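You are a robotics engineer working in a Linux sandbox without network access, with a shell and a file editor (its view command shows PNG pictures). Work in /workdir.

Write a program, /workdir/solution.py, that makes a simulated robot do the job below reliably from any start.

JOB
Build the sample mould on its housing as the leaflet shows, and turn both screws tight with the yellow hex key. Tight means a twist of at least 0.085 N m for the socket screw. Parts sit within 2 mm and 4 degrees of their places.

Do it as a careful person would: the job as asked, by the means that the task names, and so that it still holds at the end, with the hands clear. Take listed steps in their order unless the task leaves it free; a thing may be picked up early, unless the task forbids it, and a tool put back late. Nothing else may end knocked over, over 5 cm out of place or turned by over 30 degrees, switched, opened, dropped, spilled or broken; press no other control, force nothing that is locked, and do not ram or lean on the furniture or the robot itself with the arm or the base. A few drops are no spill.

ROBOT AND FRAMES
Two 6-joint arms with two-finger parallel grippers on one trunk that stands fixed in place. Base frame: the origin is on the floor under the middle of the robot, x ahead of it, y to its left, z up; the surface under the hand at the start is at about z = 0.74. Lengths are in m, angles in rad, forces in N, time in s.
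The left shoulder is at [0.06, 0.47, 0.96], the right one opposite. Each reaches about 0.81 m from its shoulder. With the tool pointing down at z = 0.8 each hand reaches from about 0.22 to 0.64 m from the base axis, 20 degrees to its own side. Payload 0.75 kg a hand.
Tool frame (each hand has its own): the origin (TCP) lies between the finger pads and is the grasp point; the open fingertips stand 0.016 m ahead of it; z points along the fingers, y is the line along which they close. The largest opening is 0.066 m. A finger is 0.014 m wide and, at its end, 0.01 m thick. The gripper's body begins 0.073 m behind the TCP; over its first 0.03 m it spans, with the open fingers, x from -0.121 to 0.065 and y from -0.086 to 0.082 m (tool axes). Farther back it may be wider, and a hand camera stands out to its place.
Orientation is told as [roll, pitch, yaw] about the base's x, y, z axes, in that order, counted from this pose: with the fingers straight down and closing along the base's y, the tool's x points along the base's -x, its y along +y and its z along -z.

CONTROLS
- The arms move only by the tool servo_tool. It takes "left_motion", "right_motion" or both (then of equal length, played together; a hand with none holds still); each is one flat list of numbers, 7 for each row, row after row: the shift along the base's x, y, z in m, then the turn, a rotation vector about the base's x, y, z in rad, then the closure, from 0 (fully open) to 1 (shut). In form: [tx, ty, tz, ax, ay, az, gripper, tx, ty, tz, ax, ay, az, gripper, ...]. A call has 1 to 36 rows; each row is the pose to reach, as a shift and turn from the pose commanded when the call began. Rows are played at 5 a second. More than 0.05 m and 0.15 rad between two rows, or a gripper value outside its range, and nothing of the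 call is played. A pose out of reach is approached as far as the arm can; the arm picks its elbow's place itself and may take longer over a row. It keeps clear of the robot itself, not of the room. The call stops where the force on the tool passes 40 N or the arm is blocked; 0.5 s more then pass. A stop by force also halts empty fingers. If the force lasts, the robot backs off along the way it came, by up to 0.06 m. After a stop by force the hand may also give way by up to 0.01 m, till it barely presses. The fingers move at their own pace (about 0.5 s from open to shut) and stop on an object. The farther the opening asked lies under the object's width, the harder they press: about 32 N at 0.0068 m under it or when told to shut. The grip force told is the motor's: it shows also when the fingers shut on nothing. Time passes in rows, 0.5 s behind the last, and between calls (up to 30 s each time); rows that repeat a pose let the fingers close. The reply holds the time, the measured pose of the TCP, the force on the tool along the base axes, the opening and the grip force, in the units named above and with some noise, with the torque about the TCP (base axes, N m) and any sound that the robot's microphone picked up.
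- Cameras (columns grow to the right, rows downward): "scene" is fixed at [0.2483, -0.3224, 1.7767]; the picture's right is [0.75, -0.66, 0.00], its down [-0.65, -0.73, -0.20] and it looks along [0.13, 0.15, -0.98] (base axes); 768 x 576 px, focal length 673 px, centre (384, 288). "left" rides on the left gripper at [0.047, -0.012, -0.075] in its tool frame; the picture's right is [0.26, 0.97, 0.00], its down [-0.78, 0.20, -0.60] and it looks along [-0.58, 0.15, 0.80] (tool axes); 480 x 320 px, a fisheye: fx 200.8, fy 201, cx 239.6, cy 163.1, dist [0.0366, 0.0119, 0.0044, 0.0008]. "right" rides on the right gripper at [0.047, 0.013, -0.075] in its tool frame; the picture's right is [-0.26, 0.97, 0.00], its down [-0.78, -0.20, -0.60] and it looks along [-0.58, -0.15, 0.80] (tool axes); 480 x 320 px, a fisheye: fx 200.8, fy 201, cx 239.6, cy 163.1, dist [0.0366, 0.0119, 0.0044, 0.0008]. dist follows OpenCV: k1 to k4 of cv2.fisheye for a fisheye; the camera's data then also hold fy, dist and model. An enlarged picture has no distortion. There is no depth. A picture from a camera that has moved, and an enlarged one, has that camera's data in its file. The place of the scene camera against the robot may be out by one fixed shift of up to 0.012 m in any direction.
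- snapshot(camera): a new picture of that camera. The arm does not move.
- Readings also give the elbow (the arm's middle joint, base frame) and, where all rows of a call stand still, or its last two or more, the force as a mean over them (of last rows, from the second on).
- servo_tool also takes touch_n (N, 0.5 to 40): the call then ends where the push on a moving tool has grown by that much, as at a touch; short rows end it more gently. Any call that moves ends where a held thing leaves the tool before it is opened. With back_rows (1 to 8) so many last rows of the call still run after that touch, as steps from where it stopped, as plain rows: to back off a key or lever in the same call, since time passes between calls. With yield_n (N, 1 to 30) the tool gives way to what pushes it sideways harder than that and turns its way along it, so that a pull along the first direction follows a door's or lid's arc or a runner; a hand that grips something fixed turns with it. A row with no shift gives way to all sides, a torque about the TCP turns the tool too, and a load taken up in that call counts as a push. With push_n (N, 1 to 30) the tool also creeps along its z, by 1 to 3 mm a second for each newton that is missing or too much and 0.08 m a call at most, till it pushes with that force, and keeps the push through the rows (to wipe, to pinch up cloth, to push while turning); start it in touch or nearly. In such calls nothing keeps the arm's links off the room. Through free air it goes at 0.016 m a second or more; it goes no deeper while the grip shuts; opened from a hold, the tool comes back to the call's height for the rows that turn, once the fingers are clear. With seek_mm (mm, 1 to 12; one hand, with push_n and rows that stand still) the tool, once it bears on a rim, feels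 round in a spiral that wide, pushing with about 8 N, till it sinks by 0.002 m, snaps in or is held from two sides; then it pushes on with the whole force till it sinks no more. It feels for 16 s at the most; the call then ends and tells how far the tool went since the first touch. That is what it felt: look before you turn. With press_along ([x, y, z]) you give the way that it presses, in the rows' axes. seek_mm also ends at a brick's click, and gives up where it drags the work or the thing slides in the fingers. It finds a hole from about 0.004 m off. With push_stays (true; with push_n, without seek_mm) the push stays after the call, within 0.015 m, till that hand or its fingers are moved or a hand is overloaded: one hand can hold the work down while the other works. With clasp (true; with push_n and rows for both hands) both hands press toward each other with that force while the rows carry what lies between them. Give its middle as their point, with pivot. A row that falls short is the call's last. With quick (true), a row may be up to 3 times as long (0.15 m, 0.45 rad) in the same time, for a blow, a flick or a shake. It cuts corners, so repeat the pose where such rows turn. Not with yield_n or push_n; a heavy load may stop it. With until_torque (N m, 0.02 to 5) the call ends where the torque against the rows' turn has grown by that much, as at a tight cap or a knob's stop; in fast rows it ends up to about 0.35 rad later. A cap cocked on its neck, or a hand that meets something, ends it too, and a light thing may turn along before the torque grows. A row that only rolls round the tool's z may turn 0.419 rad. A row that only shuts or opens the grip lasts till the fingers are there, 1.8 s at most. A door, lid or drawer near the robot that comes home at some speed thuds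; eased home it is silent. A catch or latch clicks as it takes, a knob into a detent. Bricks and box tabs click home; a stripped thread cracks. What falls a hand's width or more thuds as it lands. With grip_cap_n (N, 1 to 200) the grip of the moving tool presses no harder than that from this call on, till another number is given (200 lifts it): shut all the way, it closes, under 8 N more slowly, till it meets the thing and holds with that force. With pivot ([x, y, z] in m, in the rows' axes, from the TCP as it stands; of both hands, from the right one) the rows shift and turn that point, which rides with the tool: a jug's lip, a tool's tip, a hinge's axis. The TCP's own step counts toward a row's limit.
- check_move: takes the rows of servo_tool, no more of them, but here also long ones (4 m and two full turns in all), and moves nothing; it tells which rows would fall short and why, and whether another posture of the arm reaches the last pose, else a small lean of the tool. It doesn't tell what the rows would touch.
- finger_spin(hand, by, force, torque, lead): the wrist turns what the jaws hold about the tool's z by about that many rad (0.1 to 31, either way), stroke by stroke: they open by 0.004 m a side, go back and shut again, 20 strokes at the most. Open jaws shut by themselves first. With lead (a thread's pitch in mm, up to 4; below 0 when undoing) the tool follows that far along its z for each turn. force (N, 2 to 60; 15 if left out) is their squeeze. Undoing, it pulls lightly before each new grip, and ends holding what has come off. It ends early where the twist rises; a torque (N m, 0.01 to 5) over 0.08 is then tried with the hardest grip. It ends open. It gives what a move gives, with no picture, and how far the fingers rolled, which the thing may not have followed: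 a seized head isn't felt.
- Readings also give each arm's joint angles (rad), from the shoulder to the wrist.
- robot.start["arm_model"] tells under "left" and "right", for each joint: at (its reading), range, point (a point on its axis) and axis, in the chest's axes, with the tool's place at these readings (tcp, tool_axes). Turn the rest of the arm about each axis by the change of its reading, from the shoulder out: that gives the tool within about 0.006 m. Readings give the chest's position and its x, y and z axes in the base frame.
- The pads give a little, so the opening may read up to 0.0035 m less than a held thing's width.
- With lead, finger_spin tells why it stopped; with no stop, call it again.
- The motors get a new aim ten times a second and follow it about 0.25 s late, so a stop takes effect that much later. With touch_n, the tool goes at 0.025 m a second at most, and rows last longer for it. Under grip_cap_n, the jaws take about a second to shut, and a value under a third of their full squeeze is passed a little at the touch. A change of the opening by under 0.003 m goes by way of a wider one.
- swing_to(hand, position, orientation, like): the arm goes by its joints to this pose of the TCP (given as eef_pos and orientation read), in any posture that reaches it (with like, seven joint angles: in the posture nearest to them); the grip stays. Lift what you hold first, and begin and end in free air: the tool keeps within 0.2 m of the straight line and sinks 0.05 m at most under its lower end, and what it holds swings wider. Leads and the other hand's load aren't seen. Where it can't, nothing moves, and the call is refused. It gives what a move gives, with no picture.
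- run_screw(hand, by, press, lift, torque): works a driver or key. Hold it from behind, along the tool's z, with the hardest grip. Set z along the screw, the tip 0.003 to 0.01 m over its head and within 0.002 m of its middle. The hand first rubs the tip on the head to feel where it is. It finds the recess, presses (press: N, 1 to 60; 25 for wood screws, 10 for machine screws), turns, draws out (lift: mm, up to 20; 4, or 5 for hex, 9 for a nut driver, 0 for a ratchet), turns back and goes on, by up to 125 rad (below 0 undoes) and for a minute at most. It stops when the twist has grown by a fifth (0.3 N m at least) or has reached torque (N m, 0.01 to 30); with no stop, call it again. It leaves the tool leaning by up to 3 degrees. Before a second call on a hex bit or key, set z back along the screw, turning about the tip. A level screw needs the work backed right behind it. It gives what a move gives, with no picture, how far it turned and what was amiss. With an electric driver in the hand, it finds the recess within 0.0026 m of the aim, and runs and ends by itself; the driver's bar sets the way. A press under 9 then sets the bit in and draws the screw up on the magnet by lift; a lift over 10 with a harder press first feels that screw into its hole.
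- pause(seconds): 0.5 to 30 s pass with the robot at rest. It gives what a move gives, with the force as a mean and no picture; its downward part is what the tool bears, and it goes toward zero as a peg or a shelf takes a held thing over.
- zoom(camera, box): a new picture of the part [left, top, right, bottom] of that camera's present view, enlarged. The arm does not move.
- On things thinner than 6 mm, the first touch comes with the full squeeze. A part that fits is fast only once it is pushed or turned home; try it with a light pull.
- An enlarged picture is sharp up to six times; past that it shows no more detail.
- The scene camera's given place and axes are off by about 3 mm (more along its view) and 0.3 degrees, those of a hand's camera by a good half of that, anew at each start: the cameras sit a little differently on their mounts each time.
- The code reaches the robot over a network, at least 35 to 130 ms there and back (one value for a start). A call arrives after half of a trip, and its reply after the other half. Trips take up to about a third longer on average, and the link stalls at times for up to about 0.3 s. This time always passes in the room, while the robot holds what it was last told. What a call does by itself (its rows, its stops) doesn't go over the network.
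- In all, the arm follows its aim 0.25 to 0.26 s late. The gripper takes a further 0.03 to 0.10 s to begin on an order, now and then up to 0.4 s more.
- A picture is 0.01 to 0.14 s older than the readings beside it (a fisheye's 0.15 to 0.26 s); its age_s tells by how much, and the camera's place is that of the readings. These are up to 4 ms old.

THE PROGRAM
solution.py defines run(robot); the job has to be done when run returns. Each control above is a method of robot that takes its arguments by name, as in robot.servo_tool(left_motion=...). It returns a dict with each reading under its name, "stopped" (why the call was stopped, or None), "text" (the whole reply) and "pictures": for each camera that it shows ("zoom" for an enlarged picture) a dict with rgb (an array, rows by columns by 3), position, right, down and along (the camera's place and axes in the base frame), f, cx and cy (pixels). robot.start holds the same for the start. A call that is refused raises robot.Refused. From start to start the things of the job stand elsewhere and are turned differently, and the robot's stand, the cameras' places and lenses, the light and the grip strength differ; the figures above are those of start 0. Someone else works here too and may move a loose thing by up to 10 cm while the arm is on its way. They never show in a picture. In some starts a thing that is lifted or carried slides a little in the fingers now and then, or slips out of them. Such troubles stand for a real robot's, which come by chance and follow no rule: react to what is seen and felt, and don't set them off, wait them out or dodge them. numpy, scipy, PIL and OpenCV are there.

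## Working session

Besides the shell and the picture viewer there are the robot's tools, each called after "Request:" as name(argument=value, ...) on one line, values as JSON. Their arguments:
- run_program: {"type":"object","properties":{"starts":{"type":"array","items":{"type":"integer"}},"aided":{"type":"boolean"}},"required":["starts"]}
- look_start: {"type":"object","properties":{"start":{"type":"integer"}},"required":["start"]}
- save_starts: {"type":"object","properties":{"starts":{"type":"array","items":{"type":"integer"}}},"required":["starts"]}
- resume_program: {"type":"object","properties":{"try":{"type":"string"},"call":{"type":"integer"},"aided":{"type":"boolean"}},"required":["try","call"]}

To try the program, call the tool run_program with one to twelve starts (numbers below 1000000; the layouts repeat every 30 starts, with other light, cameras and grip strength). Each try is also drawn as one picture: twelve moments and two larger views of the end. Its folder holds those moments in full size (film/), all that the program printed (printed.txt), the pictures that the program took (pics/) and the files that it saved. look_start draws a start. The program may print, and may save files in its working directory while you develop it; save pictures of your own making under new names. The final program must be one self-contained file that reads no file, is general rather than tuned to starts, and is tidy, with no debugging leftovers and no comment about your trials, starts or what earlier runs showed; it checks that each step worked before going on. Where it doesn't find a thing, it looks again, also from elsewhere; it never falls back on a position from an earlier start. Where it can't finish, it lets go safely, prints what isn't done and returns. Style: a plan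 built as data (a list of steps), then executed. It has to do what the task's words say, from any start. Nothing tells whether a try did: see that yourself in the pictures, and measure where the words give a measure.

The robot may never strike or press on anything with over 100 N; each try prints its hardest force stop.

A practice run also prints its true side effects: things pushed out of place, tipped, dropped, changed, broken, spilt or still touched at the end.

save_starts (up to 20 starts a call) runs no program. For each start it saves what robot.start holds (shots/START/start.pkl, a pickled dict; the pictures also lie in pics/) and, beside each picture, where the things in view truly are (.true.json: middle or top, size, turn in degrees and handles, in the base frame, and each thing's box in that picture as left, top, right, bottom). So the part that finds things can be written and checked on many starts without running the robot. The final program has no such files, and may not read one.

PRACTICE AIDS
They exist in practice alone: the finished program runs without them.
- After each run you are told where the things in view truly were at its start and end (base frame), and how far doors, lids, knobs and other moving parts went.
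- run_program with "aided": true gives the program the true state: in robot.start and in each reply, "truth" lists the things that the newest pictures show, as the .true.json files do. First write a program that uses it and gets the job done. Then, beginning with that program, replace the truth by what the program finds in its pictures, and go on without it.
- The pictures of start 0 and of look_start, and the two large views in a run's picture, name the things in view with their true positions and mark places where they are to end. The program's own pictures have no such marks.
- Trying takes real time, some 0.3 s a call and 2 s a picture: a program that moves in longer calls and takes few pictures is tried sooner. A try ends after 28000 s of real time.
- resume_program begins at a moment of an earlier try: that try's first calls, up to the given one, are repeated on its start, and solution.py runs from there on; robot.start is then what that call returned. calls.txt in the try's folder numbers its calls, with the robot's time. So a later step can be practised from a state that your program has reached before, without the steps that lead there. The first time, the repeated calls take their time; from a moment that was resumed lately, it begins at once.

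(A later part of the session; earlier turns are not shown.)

```bash
cd /workdir && cat src/g_cell.py
```

```text
# ---------------------------------------------------------------- the work cell: free paths and looks

class Thing(Node):
    def __init__(self, kind, T):
        super().__init__(T, shape=SHAPES[kind])
        self.kind, self.fixed = kind, False

    @property
    def middle(self):
        return carry(self.world, self.shape.middle)

    @property
    def corners(self):
        return carry(self.world, self.shape.corners)


class Obstacles:
    """Bodies to keep clear of, and the table."""

    def __init__(self, bodies, table=TABLE):
        self.bodies, self.table = [(shape, T, inv(T)) for shape, T in bodies], table
        corners = [carry(T, shape.corners) for shape, T in bodies]
        self.low = np.array([c.min(0) for c in corners]).reshape(-1, 3)
        self.high = np.array([c.max(0) for c in corners]).reshape(-1, 3)

    def room(self, bodies, within):
        """How near these bodies come to an obstacle, up to a limit."""
        for shape, T in bodies:
            corners, back = carry(T, shape.corners), inv(T)
            low, high = corners.min(0), corners.max(0)
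            within = min(within, low[2] - self.table)
            reach = max(within, 0)
            for k in np.flatnonzero(((self.low < high + reach) & (self.high > low - reach)).all(1)):
                other, place, other_back = self.bodies[k]
                within = min(within, other.distance(carry(other_back @ T, shape.skeleton), reach),
                             shape.distance(carry(back @ place, other.skeleton), reach))
        return within


def tool_pose(position, yaw, tilt=0.0):
    """The tool pointing down and, by the tilt, towards the heading that its camera looks in."""
    return pose(position, rot(UP * yaw) @ rot([0, -tilt, 0]) @ TOOL_DOWN)


class Cell:
    """The robot and all that is known of the things before it."""

    def __init__(self, robot):
        self.robot, self.belief, self.things = robot, Belief(), []
        self.arms = [Arm(robot, side, self.belief) for side in ('left', 'right')]
        self.arms[0].other, self.arms[1].other = self.arms[::-1]
        self.overview = robot.start['pictures']['scene']
        self.scene = Node(camera_pose(self.overview))
        self.belief.enter(self.scene, spread_of((5, 5, 8), 0.3))

    def add(self, kind, T, spread):
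        thing = Thing(kind, T)
        self.things.append(thing)
        self.belief.enter(thing, spread)
        return thing

    def all_of(self, kind):
        return [thing for thing in self.things if thing.kind == kind]

    def obstacles(self, without=(), table=TABLE):
        bodies = [(t.shape, t.world) for t in self.things if t not in without and t.parent not in self.arms]
        return Obstacles(bodies + [(PLATFORM, np.eye(4))], table)

    # -- moving

    def raised(self, arm, q, height):
        """The posture with the tool lifted: straight up or, near the end of its reach, round the shoulder."""
        T, points, axes = arm.chain.frames(q)
        wrist = points[3] - points[0]
        far = norm(wrist + UP * height) > max(norm(wrist), 0.6)
        lifted = arm.chain.ik(shifted(T, rot(-axes[1] * height / norm(wrist)) @ wrist - wrist if far else UP * height))
        return q if lifted is None or np.abs(lifted - q).max() > 1.2 else lifted

    def routes(self, arm, goal):
        """Ways to a posture, by their corners: direct, over the top, drawn in, and at last by random ones."""
        start, random = arm.q, np.random.default_rng(0)

        def by_way_of(height, middle):
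            up, down = ([q] + [self.raised(arm, q, h) for h in sorted({0.04, height})] for q in (start, goal))
            return up + middle + down[::-1]

        def tucked(q):
            return np.array([q[0], -0.35, 1.75, 0, 1.5, q[5]])

        if np.abs(goal - start).max() < 0.5:
            yield [start, goal]
        for height in (0.04, 0.09, 0.15, 0.22):
            yield by_way_of(height, [])
        for height, middle in product((0.08, 0.16), ([(start + goal) / 2], [start, goal])):
            yield by_way_of(height, [tucked(q) for q in middle])
        for _ in range(25):
            q = tucked((start + goal) / 2) + random.normal(size=6) * [0.4, 0.3, 0.25, 0.4, 0.3, 0.8]
            if arm.chain.room(q) > 0.1 and q[4] > 0.3:
                yield by_way_of(random.uniform(0.05, 0.2), [q])

    def rows_along(self, arm, corners):
        """Joint readings along a route, one to a row, with rounded corners and a soft start and stop."""
        fine = np.vstack([np.linspace(a, b, 9)[:-1] for a, b in zip(corners, corners[1:])] + corners[-1:])
        poses = [arm.chain.fk(q) for q in fine]
        steps = [gap(a, b) for a, b in zip(poses, poses[1:])]
        clock = np.cumsum([0] + [max(norm(s[:3]) / 0.036, norm(s[3:]) / 0.125, 1e-6) for s in steps])
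        times = np.linspace(0, clock[-1], int(clock[-1]) + 2)
        rows = np.array([np.interp(times, clock, column) for column in fine.T]).T
        padded = np.vstack([rows[:1], rows, rows[-1:], rows[-1:]])
        return (padded[:-2] + padded[1:-1] + padded[2:]) / 3

    def free_route(self, arm, goal):
        obstacles, partner = self.obstacles(), Obstacles(arm.other.bodies(), 0)
        ends = [(arm.true_pose(q)[:3, 3], obstacles.room(arm.bodies(q), 0.02)) for q in (arm.q, goal)]
        apart = min(0.045, 0.8 * partner.room(arm.bodies(), 0.06))

        def free(q):
            bodies = arm.bodies(q)
            margin = min([0.02] + [0.7 * room - MM + 0.15 * norm(bodies[0][1][:3, 3] - at) for at, room in ends])
            return obstacles.room(bodies, 0.02) >= margin and partner.room(bodies, 0.05) >= apart

        for corners in self.routes(arm, goal) if free(goal) else ():
            rows = self.rows_along(arm, corners)
            if all(free(q) for q in rows[::-1]) and all(free(q) for q in (rows[1:] + rows[:-1]) / 2):
                return list(rows)
        return None

    def travel(self, arm, T):
        """Bring the tool to a pose by a free path; the other arm makes way if need be."""
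        goal = arm.joints_for(T)
        if goal is None or arm.chain.room(goal) < 0:
            raise Trouble(f'the {arm.side} hand cannot reach its place')
        rows = self.free_route(arm, goal)
        if rows is None and not self.parked(arm.other):
            self.park(arm.other, alone=True)
            rows = self.free_route(arm, goal)
        self.go(arm, rows)

    def go(self, arm, rows):
        if rows is None:
            raise Trouble(f'the {arm.side} hand has no free path')
        arm.follow(rows + rows[-1:])

    def open_hand(self, arm, opening):
        """Raise the empty hand till its fingers have room to move, and set them."""
        obstacles, hand = self.obstacles(), hand_shape(round(WIDEST / MM), arm.sign)
        postures = [self.raised(arm, arm.q, height) for height in np.arange(0, 0.16, 0.02)]
        count = np.argmax([obstacles.room([(hand, arm.true_pose(q))], 0.008) >= 0.008 for q in postures])
        if count:
            arm.follow(postures[1:count + 1] + postures[count:count + 1])
        arm.play([arm.command] * 2, [opening] * 2)

    def rest_pose(self, arm):
        return tool_pose([0.15, arm.sign * 0.72, 1.08], arm.sign * 1.2)

    def parked(self, arm):
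        return norm(gap(arm.T, self.rest_pose(arm))[:3]) < 0.06

    def park(self, arm, alone=False):
        if self.parked(arm):
            return
        if alone:
            self.go(arm, self.free_route(arm, arm.joints_for(self.rest_pose(arm))))
        else:
            self.travel(arm, self.rest_pose(arm))

    # -- looking

    def screens(self):
        hands = [(hand_shape(round(arm.width / MM), arm.sign, False), arm.T) for arm in self.arms]
        return hands + [body for arm in self.arms for body in arm.bodies()[1:3]]

    def zoom(self, camera, pixels, size, least, node):
        """An enlarged view that takes in these pixels."""
        low, high = pixels.min(0), pixels.max(0)
        extent = np.minimum(np.maximum(high - low, least), size)
        corner = np.clip((low + high - extent) / 2, 0, size - extent)
        box = [int(v) for v in np.r_[corner, corner + extent]]
        picture = self.robot.zoom(camera=camera, box=box)['pictures']['zoom']
        return View(picture, node, self.screens())

    def hand_view(self, arm, points, margin=10):
        arm.rest()
        size = arm.lens[2]
        pixels = arm.fisheye(points)
        pixels = np.clip(np.vstack([pixels - margin, pixels + margin]), size * [0.14, 0.02], size * [0.86, 0.98])
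        return self.zoom(arm.side, pixels, size, 56, arm.camera)

    def scene_view(self, points, margin=8):
        whole = View(self.overview, self.scene)
        pixels = whole.project(points)[0]
        return self.zoom('scene', np.vstack([pixels - margin, pixels + margin]), whole.size, whole.size / 6, self.scene)

    def study(self, views, things, sure=(), least=0.45, tries=800):
        """Fit the things to the views. If the views bear them out, and each sure one too, learn from it."""
        things = [t for t in things if any(v.inside(v.project(t.corners)[0], -20).any() for v in views) or t in sure]
        if not things:
            return False
        fit = self.belief.fit(views, things, self.things).run(tries)
        if min([fit.quality()] + [fit.quality([thing]) for thing in sure]) < least:
            fit.undo()
            return False
        self.belief.absorb(fit)
        return True

    def sights(self):
        return [thing for thing in self.things if thing.kind != 'leaflet']

    def landmarks(self):
        return [thing for thing in self.things if thing.fixed and thing.kind != 'leaflet']

    def find_fingertips(self, arm):
        """Learn where the camera sits against the open fingers."""
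        tips = Node(np.eye(4), arm, fingertip_shape(arm.width / MM))
        view = self.hand_view(arm, carry(arm.T, np.vstack(tips.shape.lines)))
        view.screens = []
        fit = self.belief.fit([view], [tips]).run(2000)
        if fit.quality() < 0.7:
            fit.undo()
            return False
        self.belief.absorb(fit)
        return True

    def calibrate(self, arm):
        """Learn the arm's errors from wide views of the table in different postures."""
        bearing = np.arctan2(*(self.housing.middle - arm.chain.shoulder)[1::-1])
        for k, (reach, swing, yaw, tilt) in enumerate(((0.33, 0, 0, 0.2), (0.42, 0.4, -1.2, 0.3), (0.36, -0.15, 1.3, 0))):
            position = arm.chain.shoulder + reach * heading(bearing + arm.sign * swing) - UP * (0.01 + 0.015 * k)
            self.travel(arm, tool_pose(position, bearing + arm.sign * yaw, tilt))
            if k == 0:
                self.find_fingertips(arm)
            view = self.hand_view(arm, carry(arm.camera.world, [[-0.7, -0.6, 1], [0.7, 0.45, 1]]), 0)
            self.study([view], self.sights(), tries=2000)

    def vantage(self, arm, marks, avoid):
        """A pose from which this arm sees the marks well, and across the other arm's line of sight."""
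        target = marks.mean(0)
        options = [arm.T]
        for distance, azimuth, slope, angle in product((0.17, 0.23, 0.3, 0.4), range(0, 360, 20), (20, 35, 50), (40, 52)):
            T = tool_pose((0, 0, 0), azimuth * DEG, (90 - slope - angle) * DEG)
            way = heading(azimuth * DEG) * np.cos(slope * DEG) - UP * np.sin(slope * DEG)
            options.append(shifted(T, target - distance * way - carry(T, arm.camera.T[:3, 3])))
        eyes = (np.array(options) @ arm.camera.T)[:, :3, 3]
        distances = np.linalg.norm(target - eyes, axis=1)
        alike = (target - eyes) @ unit(target - arm.other.camera.world[:3, 3]) / distances
        costs = 0.5 * strain(arm, np.array(options)) + (distances / 0.2) ** 2 + 5 * alike ** 2
        framed = np.abs(arm.fisheye(marks) / arm.lens[2] - 0.5).max() < 0.33
        costs[0] += -1.5 if framed else np.inf
        obstacles, partner, best = self.obstacles(), Obstacles(avoid, 0), (np.inf, None)
        for k in np.argsort(costs):
            if costs[k] >= best[0]:
                break
            q = arm.joints_for(options[k])
            bodies = [] if q is None else arm.bodies(q)
            if bodies and obstacles.room(bodies, 0.03) >= 0.03 and partner.room(bodies, 0.06) >= 0.06:
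                seen = in_sight(eyes[k], marks, [body[:2] for body in obstacles.bodies], bodies[:1] + avoid[:3])
                best = min(best, (costs[k] + 8 * (1 - seen.mean()) ** 2, k))
        return None if best[1] is None else options[best[1]]
```

```bash
cd /workdir && cat src/h_grips.py src/j_handle.py
```

```text
# ---------------------------------------------------------------- choosing grips

# Two faces to press on: their heading, distance, half length and heights, and how low the fingertips may end.
Pinch = namedtuple('Pinch', 'turn width half heights lows')
Grip = namedtuple('Grip', 'T width cost')
Hop = namedtuple('Hop', 'arm width take give')
Stop = namedtuple('Stop', 'station T tool opening')

PINCHES = {
    'ejector plate': [Pinch(0, 50, 50, (0, 10), (2,))],
    'retainer plate': [Pinch(0, 50, 50, (0, 10), (2,))],
    'core plate': [Pinch(0, 50, 70, (0, 20), (4, 10))],
    'cavity plate': [Pinch(0, 50, 70, (0, 20), (4, 10))],
    'insert': [Pinch(0, 32, 23, (0, 16), (3, 9.5)), Pinch(90, 46, 16, (0, 16), (3,))],
    'bush': [Pinch(0, 26, 27, (11.5, 19.2), (13,)), Pinch(90, 54, 13, (11.5, 19.2), (9, 13))],
    'pin': [Pinch(0, 6, 0, (5, 71), (14, 24, 34, 46))],
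    'spring': [Pinch(0, 19.6, 0, (0, 29), (4, 11))],
    'screw': [Pinch(0, 10, 0, (14, 20), (10, 12.5))],
    'key': [Pinch(0, 16, 35, (88, 104), ())],
}
PAD_POINTS = np.array([(x, 0, z) for x in range(-5, 8) for z in range(-5, 16)]) * MM
FINGERTIP = np.array([2, 0, 15]) * MM
HOP_COST = 5.0
HEAVY = ('core plate', 'cavity plate')
HEAVY_REACH = 0.635


@lru_cache(None)
def grips_of(kind):
    """The tool's poses against a part that hold it well, each with a cost."""
    if kind == 'key':
        return [Grip(tool_pose(UP * 0.096, 0, tilt * DEG) @ pose(-UP * 0.003), 0.016, 0) for tilt in range(0, 80, 10)]
    grips, part = {}, Obstacles([(SHAPES[kind], np.eye(4))], -1)
    for pinch, tilt in product(PINCHES[kind], np.arange(-60, 91, 10) * DEG):
        offsets = [x for x in (0, -12, 12, -24, 24) if abs(x) <= pinch.half / 2]
        for low, offset, depth in product(pinch.lows, offsets, (4,) if pinch.half else (11, 5, 1, -2)):
            tip = np.array([offset + depth * np.sin(tilt), 0, low + 7 * abs(np.sin(tilt)) + 1]) * MM
            T = tool_pose(tip, 0, tilt) @ pose(-FINGERTIP)
            x, _, z = carry(T, PAD_POINTS).T / MM
            touch = (np.abs(x) <= max(pinch.half, 1)) & (z >= pinch.heights[0]) & (z <= pinch.heights[1])
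            T = flat((0, 0, 0), pinch.turn * DEG) @ T
            hand = hand_shape(round(pinch.width) + 6, 1)
            if touch.sum() > 3 and part.room([(hand, T)], 0.003) > 0.0022:
                lever = np.hypot(x[touch].std(), z[touch].std())
                cost = (2.5 / lever) ** 2 + (x[touch].mean() / 12) ** 2 + (low / 40) ** 2 * (kind == 'pin')
                grips[tuple(np.round(T / (2 * MM)).ravel())] = Grip(T, pinch.width * MM, cost)
    return list(grips.values())


@lru_cache(None)
def rakes_of(kind, quarter, skew):
    """The tool's poses with both fingertips behind one side of a plate, square to it but for the skew."""
    rakes, part = [], Obstacles([(SHAPES[kind], np.eye(4))], -1)
    opening, angle = 44 if quarter % 2 else 20, quarter * np.pi / 2 + skew * DEG
    hand = hand_shape(opening, 1)
    for yaw, tilt in product((0, np.pi), np.arange(-40, 51, 10) * DEG):
        T = tool_pose((0, 0, 0), yaw + angle, tilt)
        T[2, 3] = SHAPES[kind].corners[:, 2].max() - 7 * MM - carry(T, hand.solids[1].corners)[:, 2].min()
        while part.room([(hand, T)], 0.003) < 0.003:
            T = shifted(T, heading(angle) * MM)
        rakes.append(Grip(T, opening * MM, 2 * tilt ** 2))
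    return rakes


@lru_cache(None)
def spins_of(kind):
    """The turns that leave a part as it was."""
    count = 2 if PINCHES[kind][0].half else 12
    spins = [flat((0, 0, 0), 2 * np.pi * k / count) for k in range(count)]
    if kind == 'spring':
        spins += [turned(S, [0, np.pi, 0], SHAPES[kind].middle) for S in spins]
    return np.array(spins)


def strain(arm, tools):
    """How awkward these poses of the tool are for the arm; infinite where it can't take them."""
    q = arm.chain.postures(nudged(np.eye(4), -np.r_[arm.errors[6:9], 0, 0, 0]) @ tools)
    reach = (arm.chain.upper + arm.chain.fore) * np.cos((q[..., 2] - arm.chain.crook) / 2)
    room = arm.chain.room(q - arm.errors[:6])
    cost = (np.maximum(reach - 0.52, 0) / 0.035) ** 2 + (np.maximum(0.7 - q[..., 4], 0) / 0.2) ** 2
    cost += (np.maximum(0.4 - room, 0) / 0.2) ** 2 + 6 * (room < 0.1) + (1 + tools[..., 2, 2]) * 1.5
    return np.where((reach < 0.598) & (room > 0.03) & (q[..., 4] > 0.2), cost, np.inf)


class Station:
    """A pose in which a part is taken or put, and what each grip of each arm costs there.

    The costs are hopeful at first; check() adds what the things round about have to say.
    The hand may slide along the table before it lifts. With rakes for grips, it only pushes.
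    """

    def __init__(self, arms, kind, T, obstacles, lift, spares=(14, 7), extra=0.0, lifted=True, slide=0 * UP, rakes=None):
        self.arms, self.grips, self.T = arms, rakes or grips_of(kind), T
        self.obstacles, self.lift, self.spares, self.slide = obstacles, lift, spares, slide
        self.poses = T[None] if rakes else T @ spins_of(kind)
        self.tools = self.poses[:, None] @ np.array([grip.T for grip in self.grips])
        solids = hand_shape(min(66, round(PINCHES[kind][0].width) + spares[-1]), 1).solids
        fingers, body = (self.tools[..., 2, :3] @ np.vstack([solid.corners for solid in part]).T
                         + self.tools[..., 2, 3:] - TABLE for part in (solids[:4], solids[4:]))
        above = (fingers.min(-1) > 0.8 * MM) & (body.min(-1) > 8 * MM)
        self.cost = np.full((2,) + above.shape, np.inf)
        for cost, arm in zip(self.cost, arms):
            low = self.tools[above]
            out = np.linalg.norm((low[:, :3, 3] + slide - arm.chain.shoulder)[:, :2], axis=1)
            heavy = np.where(lifted & (kind in HEAVY) & (out > HEAVY_REACH), np.inf, 0)
            cost[above] = extra + heavy + np.maximum(strain(arm, low), strain(arm, pose(UP * lift) @ low))
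        self.least = self.cost.min(1).ravel()
        self.stops = {}

    def room(self, arm, tool, opening, slide):
        hand, room = hand_shape(round(opening / MM), arm.sign), 0.006
        for begin, way in ((0 * UP, slide), (slide, UP * self.lift)):
            for share in np.linspace(0, 1, int(norm(way) / 0.016) + 2) if way.any() else ():
                room = self.obstacles.room([(hand, shifted(tool, begin + share * way))], room)
                if room < 1.2 * MM:
                    return room
        return room

    def check(self, choice):
        """The best way to take this arm and grip here, or None if the check has changed its cost."""
        side, g = divmod(choice, len(self.grips))
        index = side, self.cost[side, :, g].argmin(), g
        if index in self.stops:
            return self.stops[index]
        arm, tool, width = self.arms[side], self.tools[index[1:]], self.grips[g].width
        q, options = arm.joints_for(tool), [(np.inf, 0)]
        shut = self.room(arm, tool, width - MM, self.slide)
        if shut > 1.2 * MM and q is not None and self.obstacles.room(arm.bodies(q)[1:3], 0.01) >= 0.01:
            for k, spare in enumerate(self.spares):
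                opening = min(WIDEST, width + spare * MM)
                room = min(shut, self.room(arm, tool, opening, 0 * UP))
                options.append((1.5 * k + ((0.006 - room) / 0.003) ** 2 if room > 1.2 * MM else np.inf, opening))
        cost, opening = min(options)
        self.cost[index] += cost
        self.least = self.cost.min(1).ravel()
        self.stops[index] = Stop(self, self.poses[index[1]], tool, opening)
        return None

    def stop_for(self, choice):
        """The checked way to take this arm and grip here, or None if there is none."""
        stop = None
        while stop is None and np.isfinite(self.least[choice]):
            stop = self.check(choice)
        return stop

    def best(self):
        """The lowest cost of a grip here, and its hop."""
        while True:
            costs = self.least + np.tile([grip.cost for grip in self.grips], 2)
            side, g = divmod(costs.argmin(), len(self.grips))
            if costs.min() == np.inf:
                return np.inf, None
            stop = self.check(costs.argmin())
            if stop:
                return costs.min(), Hop(self.arms[side], self.grips[g].width, stop, stop)


def cheapest_chain(source, relays, goals, limit=60.0):
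    """The cheapest hops from the source to a goal, by way of two relays at most; None if there are none."""
    stations = relays + goals
    gripping = np.tile([grip.cost for grip in source.grips], 2) + HOP_COST
    for _ in range(4000):
        least = np.array([station.least for station in stations])
        holding, layers, best = source.least + gripping, [], (limit, None, None)
        for hop in range(3 if relays else 1):
            choices = (holding + least).argmin(1)
            arrived = (holding + least).min(1)
            goal = len(relays) + arrived[len(relays):].argmin()
            best = min(best, (arrived[goal], hop, goal), key=lambda option: option[0])
            leaving = (arrived[:, None] + least + gripping)[:max(len(relays), 1)]
            layers.append((choices, leaving.argmin(0)))
            holding = leaving.min(0)
        _, last, end = best
        if last is None:
            return None
        chain = []
        for hop in range(last, -1, -1):
            choice = layers[hop][0][end]
            begin = layers[hop - 1][1][choice] if hop else None
            side, g = divmod(choice, len(source.grips))
            chain.insert(0, Hop(source.arms[side], source.grips[g].width,
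                                (stations[begin] if hop else source).check(choice), stations[end].check(choice)))
            end = begin
        if all(hop.take and hop.give for hop in chain):
            return chain
    return None


# ---------------------------------------------------------------- taking and putting

ON_TABLE = spread_of((1.5, 1.5, 0.05), (0.1, 0.1, 2))
IN_HAND = (1.0, 0.15, 1.0), (0.4, 2, 0.4)
SLIDE = (0.7, 0.03, 0.7), (0.1, 1.5, 0.1)
SEATED = spread_of((0.4, 0.4, 0.15), (0.3, 0.3, 0.6))


class Handler(Cell):
    """Takes parts and puts them down."""

    def lift_for(self, thing):
        return min(np.ptp(thing.corners[:, 2]), 0.04) + 0.016

    def slides_freely(self, thing, end):
        obstacles = self.obstacles([thing], 0)
        way = [(thing.shape, between(thing.world, end, share)) for share in np.linspace(0.125, 1, 8)]
        return obstacles.room(way, 0.01) >= 0.7 * obstacles.room([(thing.shape, thing.world)], 0.01) - 0.5 * MM

    def sources(self, thing):
        """The ways to take a part: as it lies or, if it is too heavy to lift out there, drawn nearer first."""
        where = self.arms, thing.kind, thing.world, self.obstacles([thing], 0), self.lift_for(thing)
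        yield Station(*where)
        out = min(((thing.middle - arm.chain.shoulder) * [1, 1, 0] for arm in self.arms), key=norm)
        if thing.kind in HEAVY and norm(out) > HEAVY_REACH - 0.02:
            for length, turn in product(np.arange(0.02, 0.13, 0.02), (0, 25, -25, 50, -50)):
                slide = -length * rot(UP * turn * DEG) @ unit(out)
                if norm(out + slide) < HEAVY_REACH - 0.02 and self.slides_freely(thing, shifted(thing.world, slide)):
                    yield Station(*where, slide=slide)
                    return

    def relays(self, thing):
        """Free places on the table for a part, upright or lying as it does now."""
        obstacles, stations = self.obstacles([thing], 0), []
        attitudes = [pose(UP * TABLE)] + [shifted(thing.world, -thing.middle * [1, 1, 0])] * int(tilt_of(thing.world) > 0.2)
        turns = range(0, 180 if PINCHES[thing.kind][0].half else 1, 30), range(0, 360, 30)
        for x, y in product(np.arange(0.27, 0.55, 0.045), np.arange(-0.45, 0.36, 0.05)):
            for attitude, yaws in zip(attitudes, turns):
                for yaw in yaws:
                    T = flat((x, y, 0), yaw * DEG) @ attitude
                    room = obstacles.room([(thing.shape, T)], 0.04)
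                    if room > 0.015 and carry(T, thing.shape.corners)[:, 0].min() > 0.23:
                        stations.append(Station(self.arms, thing.kind, T, obstacles, self.lift_for(thing),
                                                extra=((0.04 - room) / 0.02) ** 2))
        return stations

    def chain_to(self, thing, goal):
        relays = None
        for source in self.sources(thing):
            if np.isfinite(source.least).any():
                chain = cheapest_chain(source, [], [goal], 17.0)
                if not chain:
                    relays = relays or self.relays(thing)
                    chain = cheapest_chain(source, relays, [goal])
                if chain:
                    return chain
        return None

    def loose(self):
        return [thing for thing in self.things if thing.parent is None and not thing.fixed]

    def neighbours(self, thing, within):
        """The loose parts near this one, the nearest first."""
        body = Obstacles([(thing.shape, thing.world)], 0)
        rooms = {t: body.room([(t.shape, t.world)], within) for t in self.loose() if t is not thing}
        return sorted((t for t in rooms if rooms[t] < within), key=rooms.get)

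    def burdens(self, thing):
        return [t for t in self.neighbours(thing, 3 * MM)
                if t.corners[:, 2].min() > thing.corners[:, 2].min() + 4 * MM and t.kind != 'pin']

    def best_shove(self, thing):
        """The push that most cheaply brings a plate to where it can be gripped, and the plate's pose after it."""
        obstacles, lift, best = self.obstacles([thing], 0), self.lift_for(thing), (np.inf, None, None)
        for quarter, skew, length in product(range(4), (0, 20, -20), (0.03, 0.055, 0.08, 0.11, 0.14)):
            way = -heading(yaw_of(thing.world) + quarter * np.pi / 2 + skew * DEG)
            end = shifted(turned(thing.world, UP * skew * DEG, thing.middle), length * way)
            if self.slides_freely(thing, end):
                slide = (length + 0.003 + abs(skew) * 0.0005) * way
                cost, hop = Station(self.arms, thing.kind, thing.world, obstacles, lift, (0,), lifted=False,
                                    slide=slide, rakes=rakes_of(thing.kind, quarter, skew)).best()
                if hop:
                    cost += Station(self.arms, thing.kind, end, obstacles, lift).best()[0] + 30 * length + abs(skew) / 4
                    best = min(best, (cost, hop, end), key=lambda option: option[0])
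        return best[1:]

    def make_way(self, thing):
        """Shove a plate that can't be gripped, or move a part that lies on it or hems it in."""
        burdens = self.burdens(thing)
        hop, end = self.best_shove(thing) if 'plate' in thing.kind and not burdens else (None, None)
        if hop:
            return self.shove(thing, hop, end)
        for other in burdens or self.neighbours(thing, 0.09):
            places = [place for place in self.relays(other) if norm(place.T[:3, 3] - thing.middle) > 0.15]
            for source in self.sources(other) if places and not self.burdens(other) else ():
                chain = cheapest_chain(source, [], places)
                if chain:
                    self.pick(other, chain[0])
                    return self.put(other, chain[0])
        raise Trouble(f'no grip leads the {thing.kind} to its place')

    def inspect(self, arm, thing):
        """Measure a part from the hand, with what lies round it."""
        around = thing.middle + box_corners((-1, 1), (-1, 1), (0,)) * 0.035
        view = self.hand_view(arm, np.vstack([thing.corners, around]))
        if not self.study([view], self.sights(), [thing]):
            raise Trouble(f'the {thing.kind} is not where it was')

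    def attach(self, arm, thing, grip):
        """The pads have centred the part and turned it square to themselves."""
        planned = inv(grip)
        step = gap(planned, inv(arm.T) @ thing.world)
        middle = carry(inv(arm.T), thing.middle) * [1, 0, 1] + carry(planned, thing.shape.middle) * [0, 1, 0]
        T = nudged(planned, step * [0, 0, 0, 0, 1, 0])
        thing.T, thing.parent = shifted(T, middle - carry(T, thing.shape.middle)), arm
        arm.held, arm.gripped = thing, arm.width
        self.belief.enter(thing, self.in_grip(thing, *IN_HAND))

    def in_grip(self, thing, shift, turn):
        """The spread of a held part that may shift along the tool's axes and turn about the pads."""
        back = inv(thing.T)
        lever = np.eye(6)
        lever[:3, 3:] = np.cross(carry(back, FINGERTIP / 2), np.eye(3)).T
        return lever @ spread_of(shift, turn, back[:3, :3]) @ lever.T

    def detach(self, arm, parent, T, spread):
        thing, arm.held = arm.held, None
        thing.T, thing.parent = T, parent
        self.belief.enter(thing, spread)

    def reach_for(self, thing, hop):
        """Bring the fingers to their place at a part; return that place in the part's axes."""
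        arm, station = hop.arm, hop.take.station
        grip = inv(station.T) @ hop.take.tool
        self.open_hand(arm, hop.take.opening)
        self.travel(arm, shifted(thing.world @ grip, UP * station.lift))
        self.belief.loosen(thing, ON_TABLE)
        self.inspect(arm, thing)
        arm.glide(shifted(thing.world @ grip, UP * min(station.lift - 0.01, 0.03)), 0.02)
        arm.glide(shifted(thing.world @ grip, UP * 0.006), 0.012)
        self.inspect(arm, thing)
        arm.glide(shifted(thing.world @ grip, UP * MM))
        arm.settle(thing.world @ grip, FINGERTIP, 1.0, 0.8)
        return grip

    def shove(self, thing, hop, end):
        arm, station = hop.arm, hop.take.station
        self.reach_for(thing, hop)
        arm.glide(shifted(arm.T, station.slide), 0.01, free=False)
        thing.T = end
        self.belief.enter(thing, spread_of((6, 6, 0.05), (0.1, 0.1, 6)))
        arm.glide(shifted(arm.T, UP * station.lift), 0.015)
        self.inspect(arm, thing)

    def pick(self, thing, hop):
        arm, station = hop.arm, hop.take.station
        grip = self.reach_for(thing, hop)
        arm.grip(max(hop.width - 0.009, 0))
        if not -4.2 * MM < arm.width - hop.width < 2 * MM:
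            arm.grip(hop.take.opening)
            arm.glide(shifted(arm.T, UP * station.lift))
            raise Trouble(f'the {arm.side} hand missed the {thing.kind}')
        self.attach(arm, thing, grip)
        if station.slide.any():
            arm.glide(shifted(arm.T, station.slide + UP * MM), 0.01, free=False)
        arm.glide(shifted(arm.T, UP * min(station.lift, 0.04)), 0.015)
        self.inspect(arm, thing)

    def release(self, arm, hop, parent, T, spread):
        self.detach(arm, parent, T, spread)
        arm.grip(hop.give.opening, 0.004)
        arm.glide(shifted(arm.T, UP * hop.give.station.lift), 0.02)

    def put(self, thing, hop):
        """Set the held part down on the table."""
        arm = hop.arm
        goal = hop.give.T @ inv(hop.take.T) @ hop.take.station.T
        self.travel(arm, shifted(goal, UP * 0.025) @ inv(thing.T))
        for height in (0.006, -0.0007):
            self.belief.loosen(thing, self.in_grip(thing, *SLIDE))
            self.inspect(arm, thing)
            arm.glide(shifted(goal, UP * height) @ inv(thing.T), 0.01, free=height > 0)
        self.release(arm, hop, None, shifted(goal, (thing.middle - carry(goal, thing.shape.middle)) * [1, 1, 0]), ON_TABLE)
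        self.inspect(arm, thing)
```

```bash
cd /workdir && cat src/k_build.py src/m_screws.py
```

```text
# ---------------------------------------------------------------- building

# A part's place in the housing's axes, and the heights of its foot at which it meets something on its way; in mm.
Seat = namedtuple('Seat', 'kind x z gates within')


class Builder(Handler):
    """Sets parts into the mould."""

    def seat_station(self, seat, thing):
        T = self.housing.world @ pose(np.array([seat.x, 0, seat.z]) * MM)
        lift = (seat.gates[0] - seat.z + 14) * MM
        return Station(self.arms, seat.kind, T, self.obstacles([thing], 0), lift, (7, 4), lifted=False)

    def fetch(self, seat):
        """Take up a part for this seat, by way of the table if need be; return it and its last hop."""
        for _ in range(7):
            things = [thing for thing in self.loose() if thing.kind == seat.kind]
            if not things:
                raise Trouble(f'no {seat.kind} is to be seen')
            chains = [(thing, self.chain_to(thing, self.seat_station(seat, thing)))
                      for thing in things if not self.burdens(thing)]
            chains = [(thing, chain) for thing, chain in chains if chain]
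            if not chains:
                self.make_way(things[0])
                continue
            thing, chain = min(chains, key=lambda option: len(option[1]))
            self.pick(thing, chain[0])
            if len(chain) == 1:
                return thing, chain[0]
            self.put(thing, chain[0])
        raise Trouble(f'the {seat.kind} does not come within reach')

    def base_of(self, seat):
        return self.all_of('key stand')[0] if seat.kind == 'key' else self.housing

    def post_helper(self, arm, marks, poses):
        """Let the other hand look on, out of the way of these poses."""
        postures = [arm.q] + [q for q in map(arm.joints_for, poses) if q is not None]
        T = self.vantage(arm.other, marks, [body for q in postures for body in arm.bodies(q, loaded=False)])
        if T is not None and T is not arm.other.T:
            rows = self.free_route(arm.other, arm.other.joints_for(T))
            if rows is not None:
                self.go(arm.other, rows)

    def watch(self, arm, things, points, sure):
        """Measure things with every camera that sees these points."""
        arm.other.rest()
        views = [self.hand_view(arm, points)]
        if in_sight(self.scene.world[:3, 3], points, [], self.screens()).mean() > 0.3:
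            views.append(self.scene_view(points))
        if np.abs(arm.other.fisheye(points).mean(0) / arm.other.lens[2] - 0.5).max() < 0.35:
            views.append(self.hand_view(arm.other, points))
        if not self.study(views, things, sure):
            raise Trouble(f'the {sure[0].kind} is not seen where it should be')

    def watch_seat(self, arm, thing, seat):
        base = self.base_of(seat)
        around = box_corners((seat.x - 35, seat.x + 35), (-27, 27), (seat.gates[0] - 15, seat.gates[0] + 5))
        points = np.vstack([thing.corners, carry(base.world, around * MM)])
        self.watch(arm, [t for t in self.things if t is thing or base in t.lineage()], points, [thing])

    def mount(self, seat):
        thing, hop = self.fetch(seat)
        place = pose(np.array([seat.x, 0, seat.z]) * MM)
        goal = place @ inv(hop.give.station.T) @ hop.give.T @ inv(hop.take.T) @ hop.take.station.T
        Insertion(self, hop.arm, seat, goal).run()
        self.release(hop.arm, hop, self.housing, goal, SEATED)
        self.watch_seat(hop.arm, thing, seat)


class Insertion:
    """Lowers a held thing to its goal, which is told in the axes of the housing or of the key's stand."""

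    def __init__(self, cell, arm, seat, goal):
        self.cell, self.arm, self.thing, self.seat, self.goal = cell, arm, arm.held, seat, goal
        self.foot = carry(inv(goal), np.array([seat.x, 0, seat.z]) * MM)
        self.base, self.aside = cell.base_of(seat), np.zeros(2)

    def aim(self, height):
        T = shifted(self.goal, np.r_[self.aside, height - self.seat.z] * MM)
        return self.base.world @ T @ inv(self.thing.T)

    @property
    def height(self):
        return carry(inv(self.base.world) @ self.thing.world, self.foot)[2] / MM

    def measure(self, slid):
        if slid:
            self.cell.belief.loosen(self.thing, self.cell.in_grip(self.thing, *SLIDE))
        self.cell.watch_seat(self.arm, self.thing, self.seat)

    def lower(self):
        """Go down, slowly and only when well aimed at each gate, till the part stops; is it home?"""
        arm, seat, point, stalls = self.arm, self.seat, carry(self.thing.T, self.foot), 0
        for count in range(50):
            height = self.height
            gates = [gate for gate in seat.gates if gate < height + 2]
            ahead = height - max(gates + [seat.z])
            astray = norm(arm.miss(self.aim(height), point)[:2]) / MM - seat.within - 0.02 * count
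            log('  lower', round(height, 1), mmdeg(arm.miss(self.aim(height), point)), arm.wrench[:3], stalls)
            if height < seat.z - 0.3 or stalls > (3 if height < seat.z + 1.5 else 5):
                break
            step = min(2.5, ahead + 1 - 1.5 * astray) if gates and ahead > 0.5 and not stalls else 2.5 + 1.5 * stalls
            if ahead > 7 and not stalls:
                arm.step_to(arm.joints_for(self.aim(height - min(ahead - 4, 9))), free=False)
            else:
                arm.creep(self.aim(height - step), point)
            stalls = stalls + 1 if step > 2 and height - self.height < 0.3 else 0
        return self.height < seat.z + 2.8

    def run(self):
        arm, seat = self.arm, self.seat
        self.cell.travel(arm, self.aim(seat.gates[0] + 14))
        corners = SHAPES[seat.kind].corners
        half = np.abs(corners[corners[:, 2] < 0.03, :2]).max(0) / MM + 2
        marks = box_corners(seat.x + half[0] * np.array([-1, 0, 1]), (-half[1], half[1]), (seat.gates[0] + 2,))
        self.cell.post_helper(arm, carry(self.base.world, marks * MM), [self.aim(seat.z)])
        self.measure(slid=True)
        arm.glide(self.aim(seat.gates[0] + 3.5), 0.006)
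        for attempt in range(12):
            self.measure(slid=attempt > 0)
            if self.lower():
                return
            log(' STUCK', self.height)
            self.aside = 0.45 * np.sqrt(attempt) * heading(2.4 * attempt)[:2]
            arm.glide(self.aim(self.height + 3.5), free=False)
        raise Trouble(f'the {self.thing.kind} does not go in')


SEATS = [Seat('ejector plate', 0, 16, (104,), 0.8), Seat('pin', -13, 20.5, (26,), 0.2), Seat('pin', 13, 20.5, (26,), 0.2),
         Seat('retainer plate', 0, 26, (104, 91), 0.8), Seat('spring', -38, 36, (104,), 0.8), Seat('spring', 38, 36, (104,), 0.8),
         Seat('core plate', 0, 66, (104, 91), 0.8), Seat('insert', 0, 78, (91, 86), 0.3), Seat('cavity plate', 0, 86, (104, 94), 0.8),
         Seat('bush', 0, 94.5, (106,), 0.2), Seat('screw', -18, 106, (113.7,), 0.3), Seat('screw', 18, 106, (113.7,), 0.3)]


# ---------------------------------------------------------------- turning the screws

HEADINGS = np.arange(72) * 5 * DEG
KEY_SEAT = Seat('key', 0, 4, (45,), 0.3)
PITCH = 1 * MM
SEATED_FOOT = 5.2 * MM
PRESS = 5.0
TWIST = 0.3


def widest_sweep(cell, arm, grip, screw):
    """The first and last heading of the longest clockwise stroke that the arm can give the key on this screw."""
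    head = carry(screw.T, UP * 0.02)
    tools = np.array([[cell.housing.world @ flat(head + UP * lift, -angle) @ grip for angle in HEADINGS]
                      for lift in (-0.008, 0.008)])
    obstacles, q = cell.obstacles(), arm.chain.postures(tools[0])
    hand, best = hand_shape(16, arm.sign), (0, 0, 0)
    costs = strain(arm, tools).max(0)
    for k in np.flatnonzero(costs < 9):
        if obstacles.room([(hand, tools[0, k])], 0.015) < 0.015:
            costs[k] = np.inf
    for limit in (4.5, 9):
        linked = (np.maximum(costs, np.roll(costs, -1)) < limit) & (np.abs(np.roll(q, -1, 0) - q).max(1) < 0.45)
        for first in range(len(linked)):
            count = np.argmin(np.roll(linked, -first))
            best = max(best, (count, -HEADINGS[first], -HEADINGS[first] - count * HEADINGS[1]))
        if best[0] >= 16:
            break
    return best[1:]


class Driving:
    """Turns one screw down with the held key, stroke by stroke. Places are in mm, in the housing's axes."""

    def __init__(self, cell, arm, screw):
        self.cell, self.arm, self.key, self.screw = cell, arm, arm.held, screw
        self.first, self.last = widest_sweep(cell, arm, inv(self.key.T), screw)
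        self.angle, self.held_at = self.first, self.key.T

    @property
    def head(self):
        return carry(self.screw.T, UP * 0.02) / MM

    @property
    def tip(self):
        """Where the key's tip is, from the middle of the head's top."""
        return (inv(self.cell.housing.world) @ self.key.world)[:3, 3] / MM - self.head

    @property
    def turns_left(self):
        return (self.screw.T[2, 3] - self.cell.all_of('bush')[0].T[2, 3] - SEATED_FOOT) / PITCH

    def aim(self, height, angle=None):
        place = flat((self.head + UP * height) * MM, self.angle if angle is None else angle)
        return self.cell.housing.world @ place @ inv(self.key.T)

    def postures(self, heights, angles):
        path = [self.arm.joints_for(self.aim(height, angle)) for height, angle in np.broadcast(heights, angles)]
        if any(q is None for q in path):
            raise Trouble('the screw is out of reach')
        return path

    def sweep(self, angle, height, stride, **stops):
        angles = np.linspace(self.angle, angle, int(abs(angle - self.angle) / stride) + 2)
        try:
            self.arm.follow(self.postures(height, angles[1:]), **stops)
        finally:
            roll = np.array(self.postures(height, angles))
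            near = angles[np.abs(roll - self.arm.q).sum(1).argmin()]
            self.angle = near + wrap(yaw_of(inv(self.cell.housing.world) @ self.key.world) - near)

    def measure(self):
        cell = self.cell
        cell.belief.loosen(self.key, cell.in_grip(self.key, *SLIDE))
        cell.belief.loosen(self.screw, spread_of((0.15, 0.15, 0.3), (0.3, 0.3, 0)))
        points = carry(cell.housing.world, (self.head + box_corners((-30, 30), (-25, 25), (-25, 35))) * MM)
        cell.watch(self.arm, [t for t in cell.things if t is self.key or cell.housing in t.lineage()], points, [self.key])
        if norm(gap(self.held_at, self.key.T)[3:]) > 0.2 or norm(
                carry(self.key.T, UP * 0.096) - carry(self.held_at, UP * 0.096)) > 0.008:
            raise Trouble('the key has slid in the fingers')

    def sink(self):
        """Set the tip on the middle of the head; did it get there?"""
        for count in range(16):
            height, astray = self.tip[2], norm(self.tip[:2]) - 0.3 - 0.04 * count
            if height < 0.8 and astray < 0.5 or height < -1:
                break
            if height > 6:
                self.arm.step_to(self.postures(3, self.angle)[0], free=False)
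            else:
                step = min(2.5 + 0.2 * count, height + 1 - 1.5 * astray)
                self.arm.creep(self.aim(height - step), self.key.T[:3, 3])
        return norm(self.tip[:2]) < 2 and self.tip[2] < 2.5

    def turn(self, angle, stride, twist):
        """Press and turn towards this heading; did the twist stop it?"""
        before, self.arm.press = self.angle, PRESS
        try:
            self.sweep(angle, max(self.tip[2] - 1, -4), stride, until_torque=twist)
            return False
        except Stopped:
            return True
        finally:
            self.arm.press = 0.0
            self.screw.T = shifted(self.screw.T, -UP * PITCH * np.clip(self.turns_left, 0, (before - self.angle) / (2 * np.pi)))

    def lift(self):
        for height in (7, 8, 10, 12):
            self.arm.rest()
            self.arm.follow(self.postures([(self.tip[2] + height) / 2, height, height], self.angle))
            if self.tip[2] > 4:
                return
        raise Trouble('the key does not come out of the screw')

    def approach(self):
        cell, arm = self.cell, self.arm
        cell.travel(arm, self.aim(15))
        marks = carry(cell.housing.world, (self.head + box_corners((-6, 6), (-6, 6), (1,))) * MM)
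        cell.post_helper(arm, marks, [self.aim(0, angle) for angle in np.linspace(self.first, self.last, 8)])
        self.measure()
        arm.glide(self.aim(6), 0.006)

    def run(self):
        """Tight is a screw whose head is seen to be down, and that twice stops the key that sits in it."""
        self.approach()
        self.measure()
        for _ in range(int(12 * 2 * np.pi / (self.first - self.last)) + 8):
            held = self.sink() and self.turn(self.last, 0.11, TWIST) and self.tip[2] < -1.5
            self.state('turned', held)
            if held:
                self.arm.rest()
                self.state('rested')
                held = self.turn(self.angle - 0.35, 0.03, TWIST)
                self.state('again', held)
            self.lift()
            self.sweep(self.first, 7, 0.13)
            self.measure()
            self.state('measured')
            if held and self.turns_left < 0.6:
                return
        raise Trouble('the screw does not get tight')


class Fitter(Builder):
    """Works with the key."""

    def screws(self):
        return sorted((screw for screw in self.all_of('screw') if screw.parent is self.housing), key=lambda s: s.T[0, 3])

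    def take_key(self):
        """Take the key from its stand with the grip that gives the longest strokes."""
        key, stand = self.all_of('key')[0], self.all_of('key stand')[0]
        source = Station(self.arms, 'key', key.world, self.obstacles([key], 0), 0.056, (16, 8))
        options = []
        for choice in range(len(source.least)):
            arm, grip = self.arms[choice // len(source.grips)], source.grips[choice % len(source.grips)]
            stop = source.stop_for(choice)
            if stop:
                span = min(np.ptp(widest_sweep(self, arm, grip.T, screw)) for screw in self.screws())
                options.append((span - 0.03 * source.least[choice], span, choice, Hop(arm, grip.width, stop, stop)))
        if not options or max(options)[1] < 55 * DEG:
            raise Trouble('no grip on the key reaches the screws')
        self.key_hop = max(options)[-1]
        self.key_home = flat(UP * KEY_SEAT.z * MM, yaw_of(inv(stand.world) @ key.world))
        self.pick(key, self.key_hop)

    def tighten(self, number):
        if self.all_of('key')[0].parent not in self.arms:
            self.take_key()
        Driving(self, self.key_hop.arm, self.screws()[number]).run()

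    def return_key(self):
        arm, key = self.key_hop.arm, self.all_of('key')[0]
        Insertion(self, arm, KEY_SEAT, self.key_home).run()
        self.release(arm, self.key_hop, self.all_of('key stand')[0], self.key_home, spread_of((1, 1, 0.3), (1.5, 1.5, 2)))
        self.inspect(arm, key)
```

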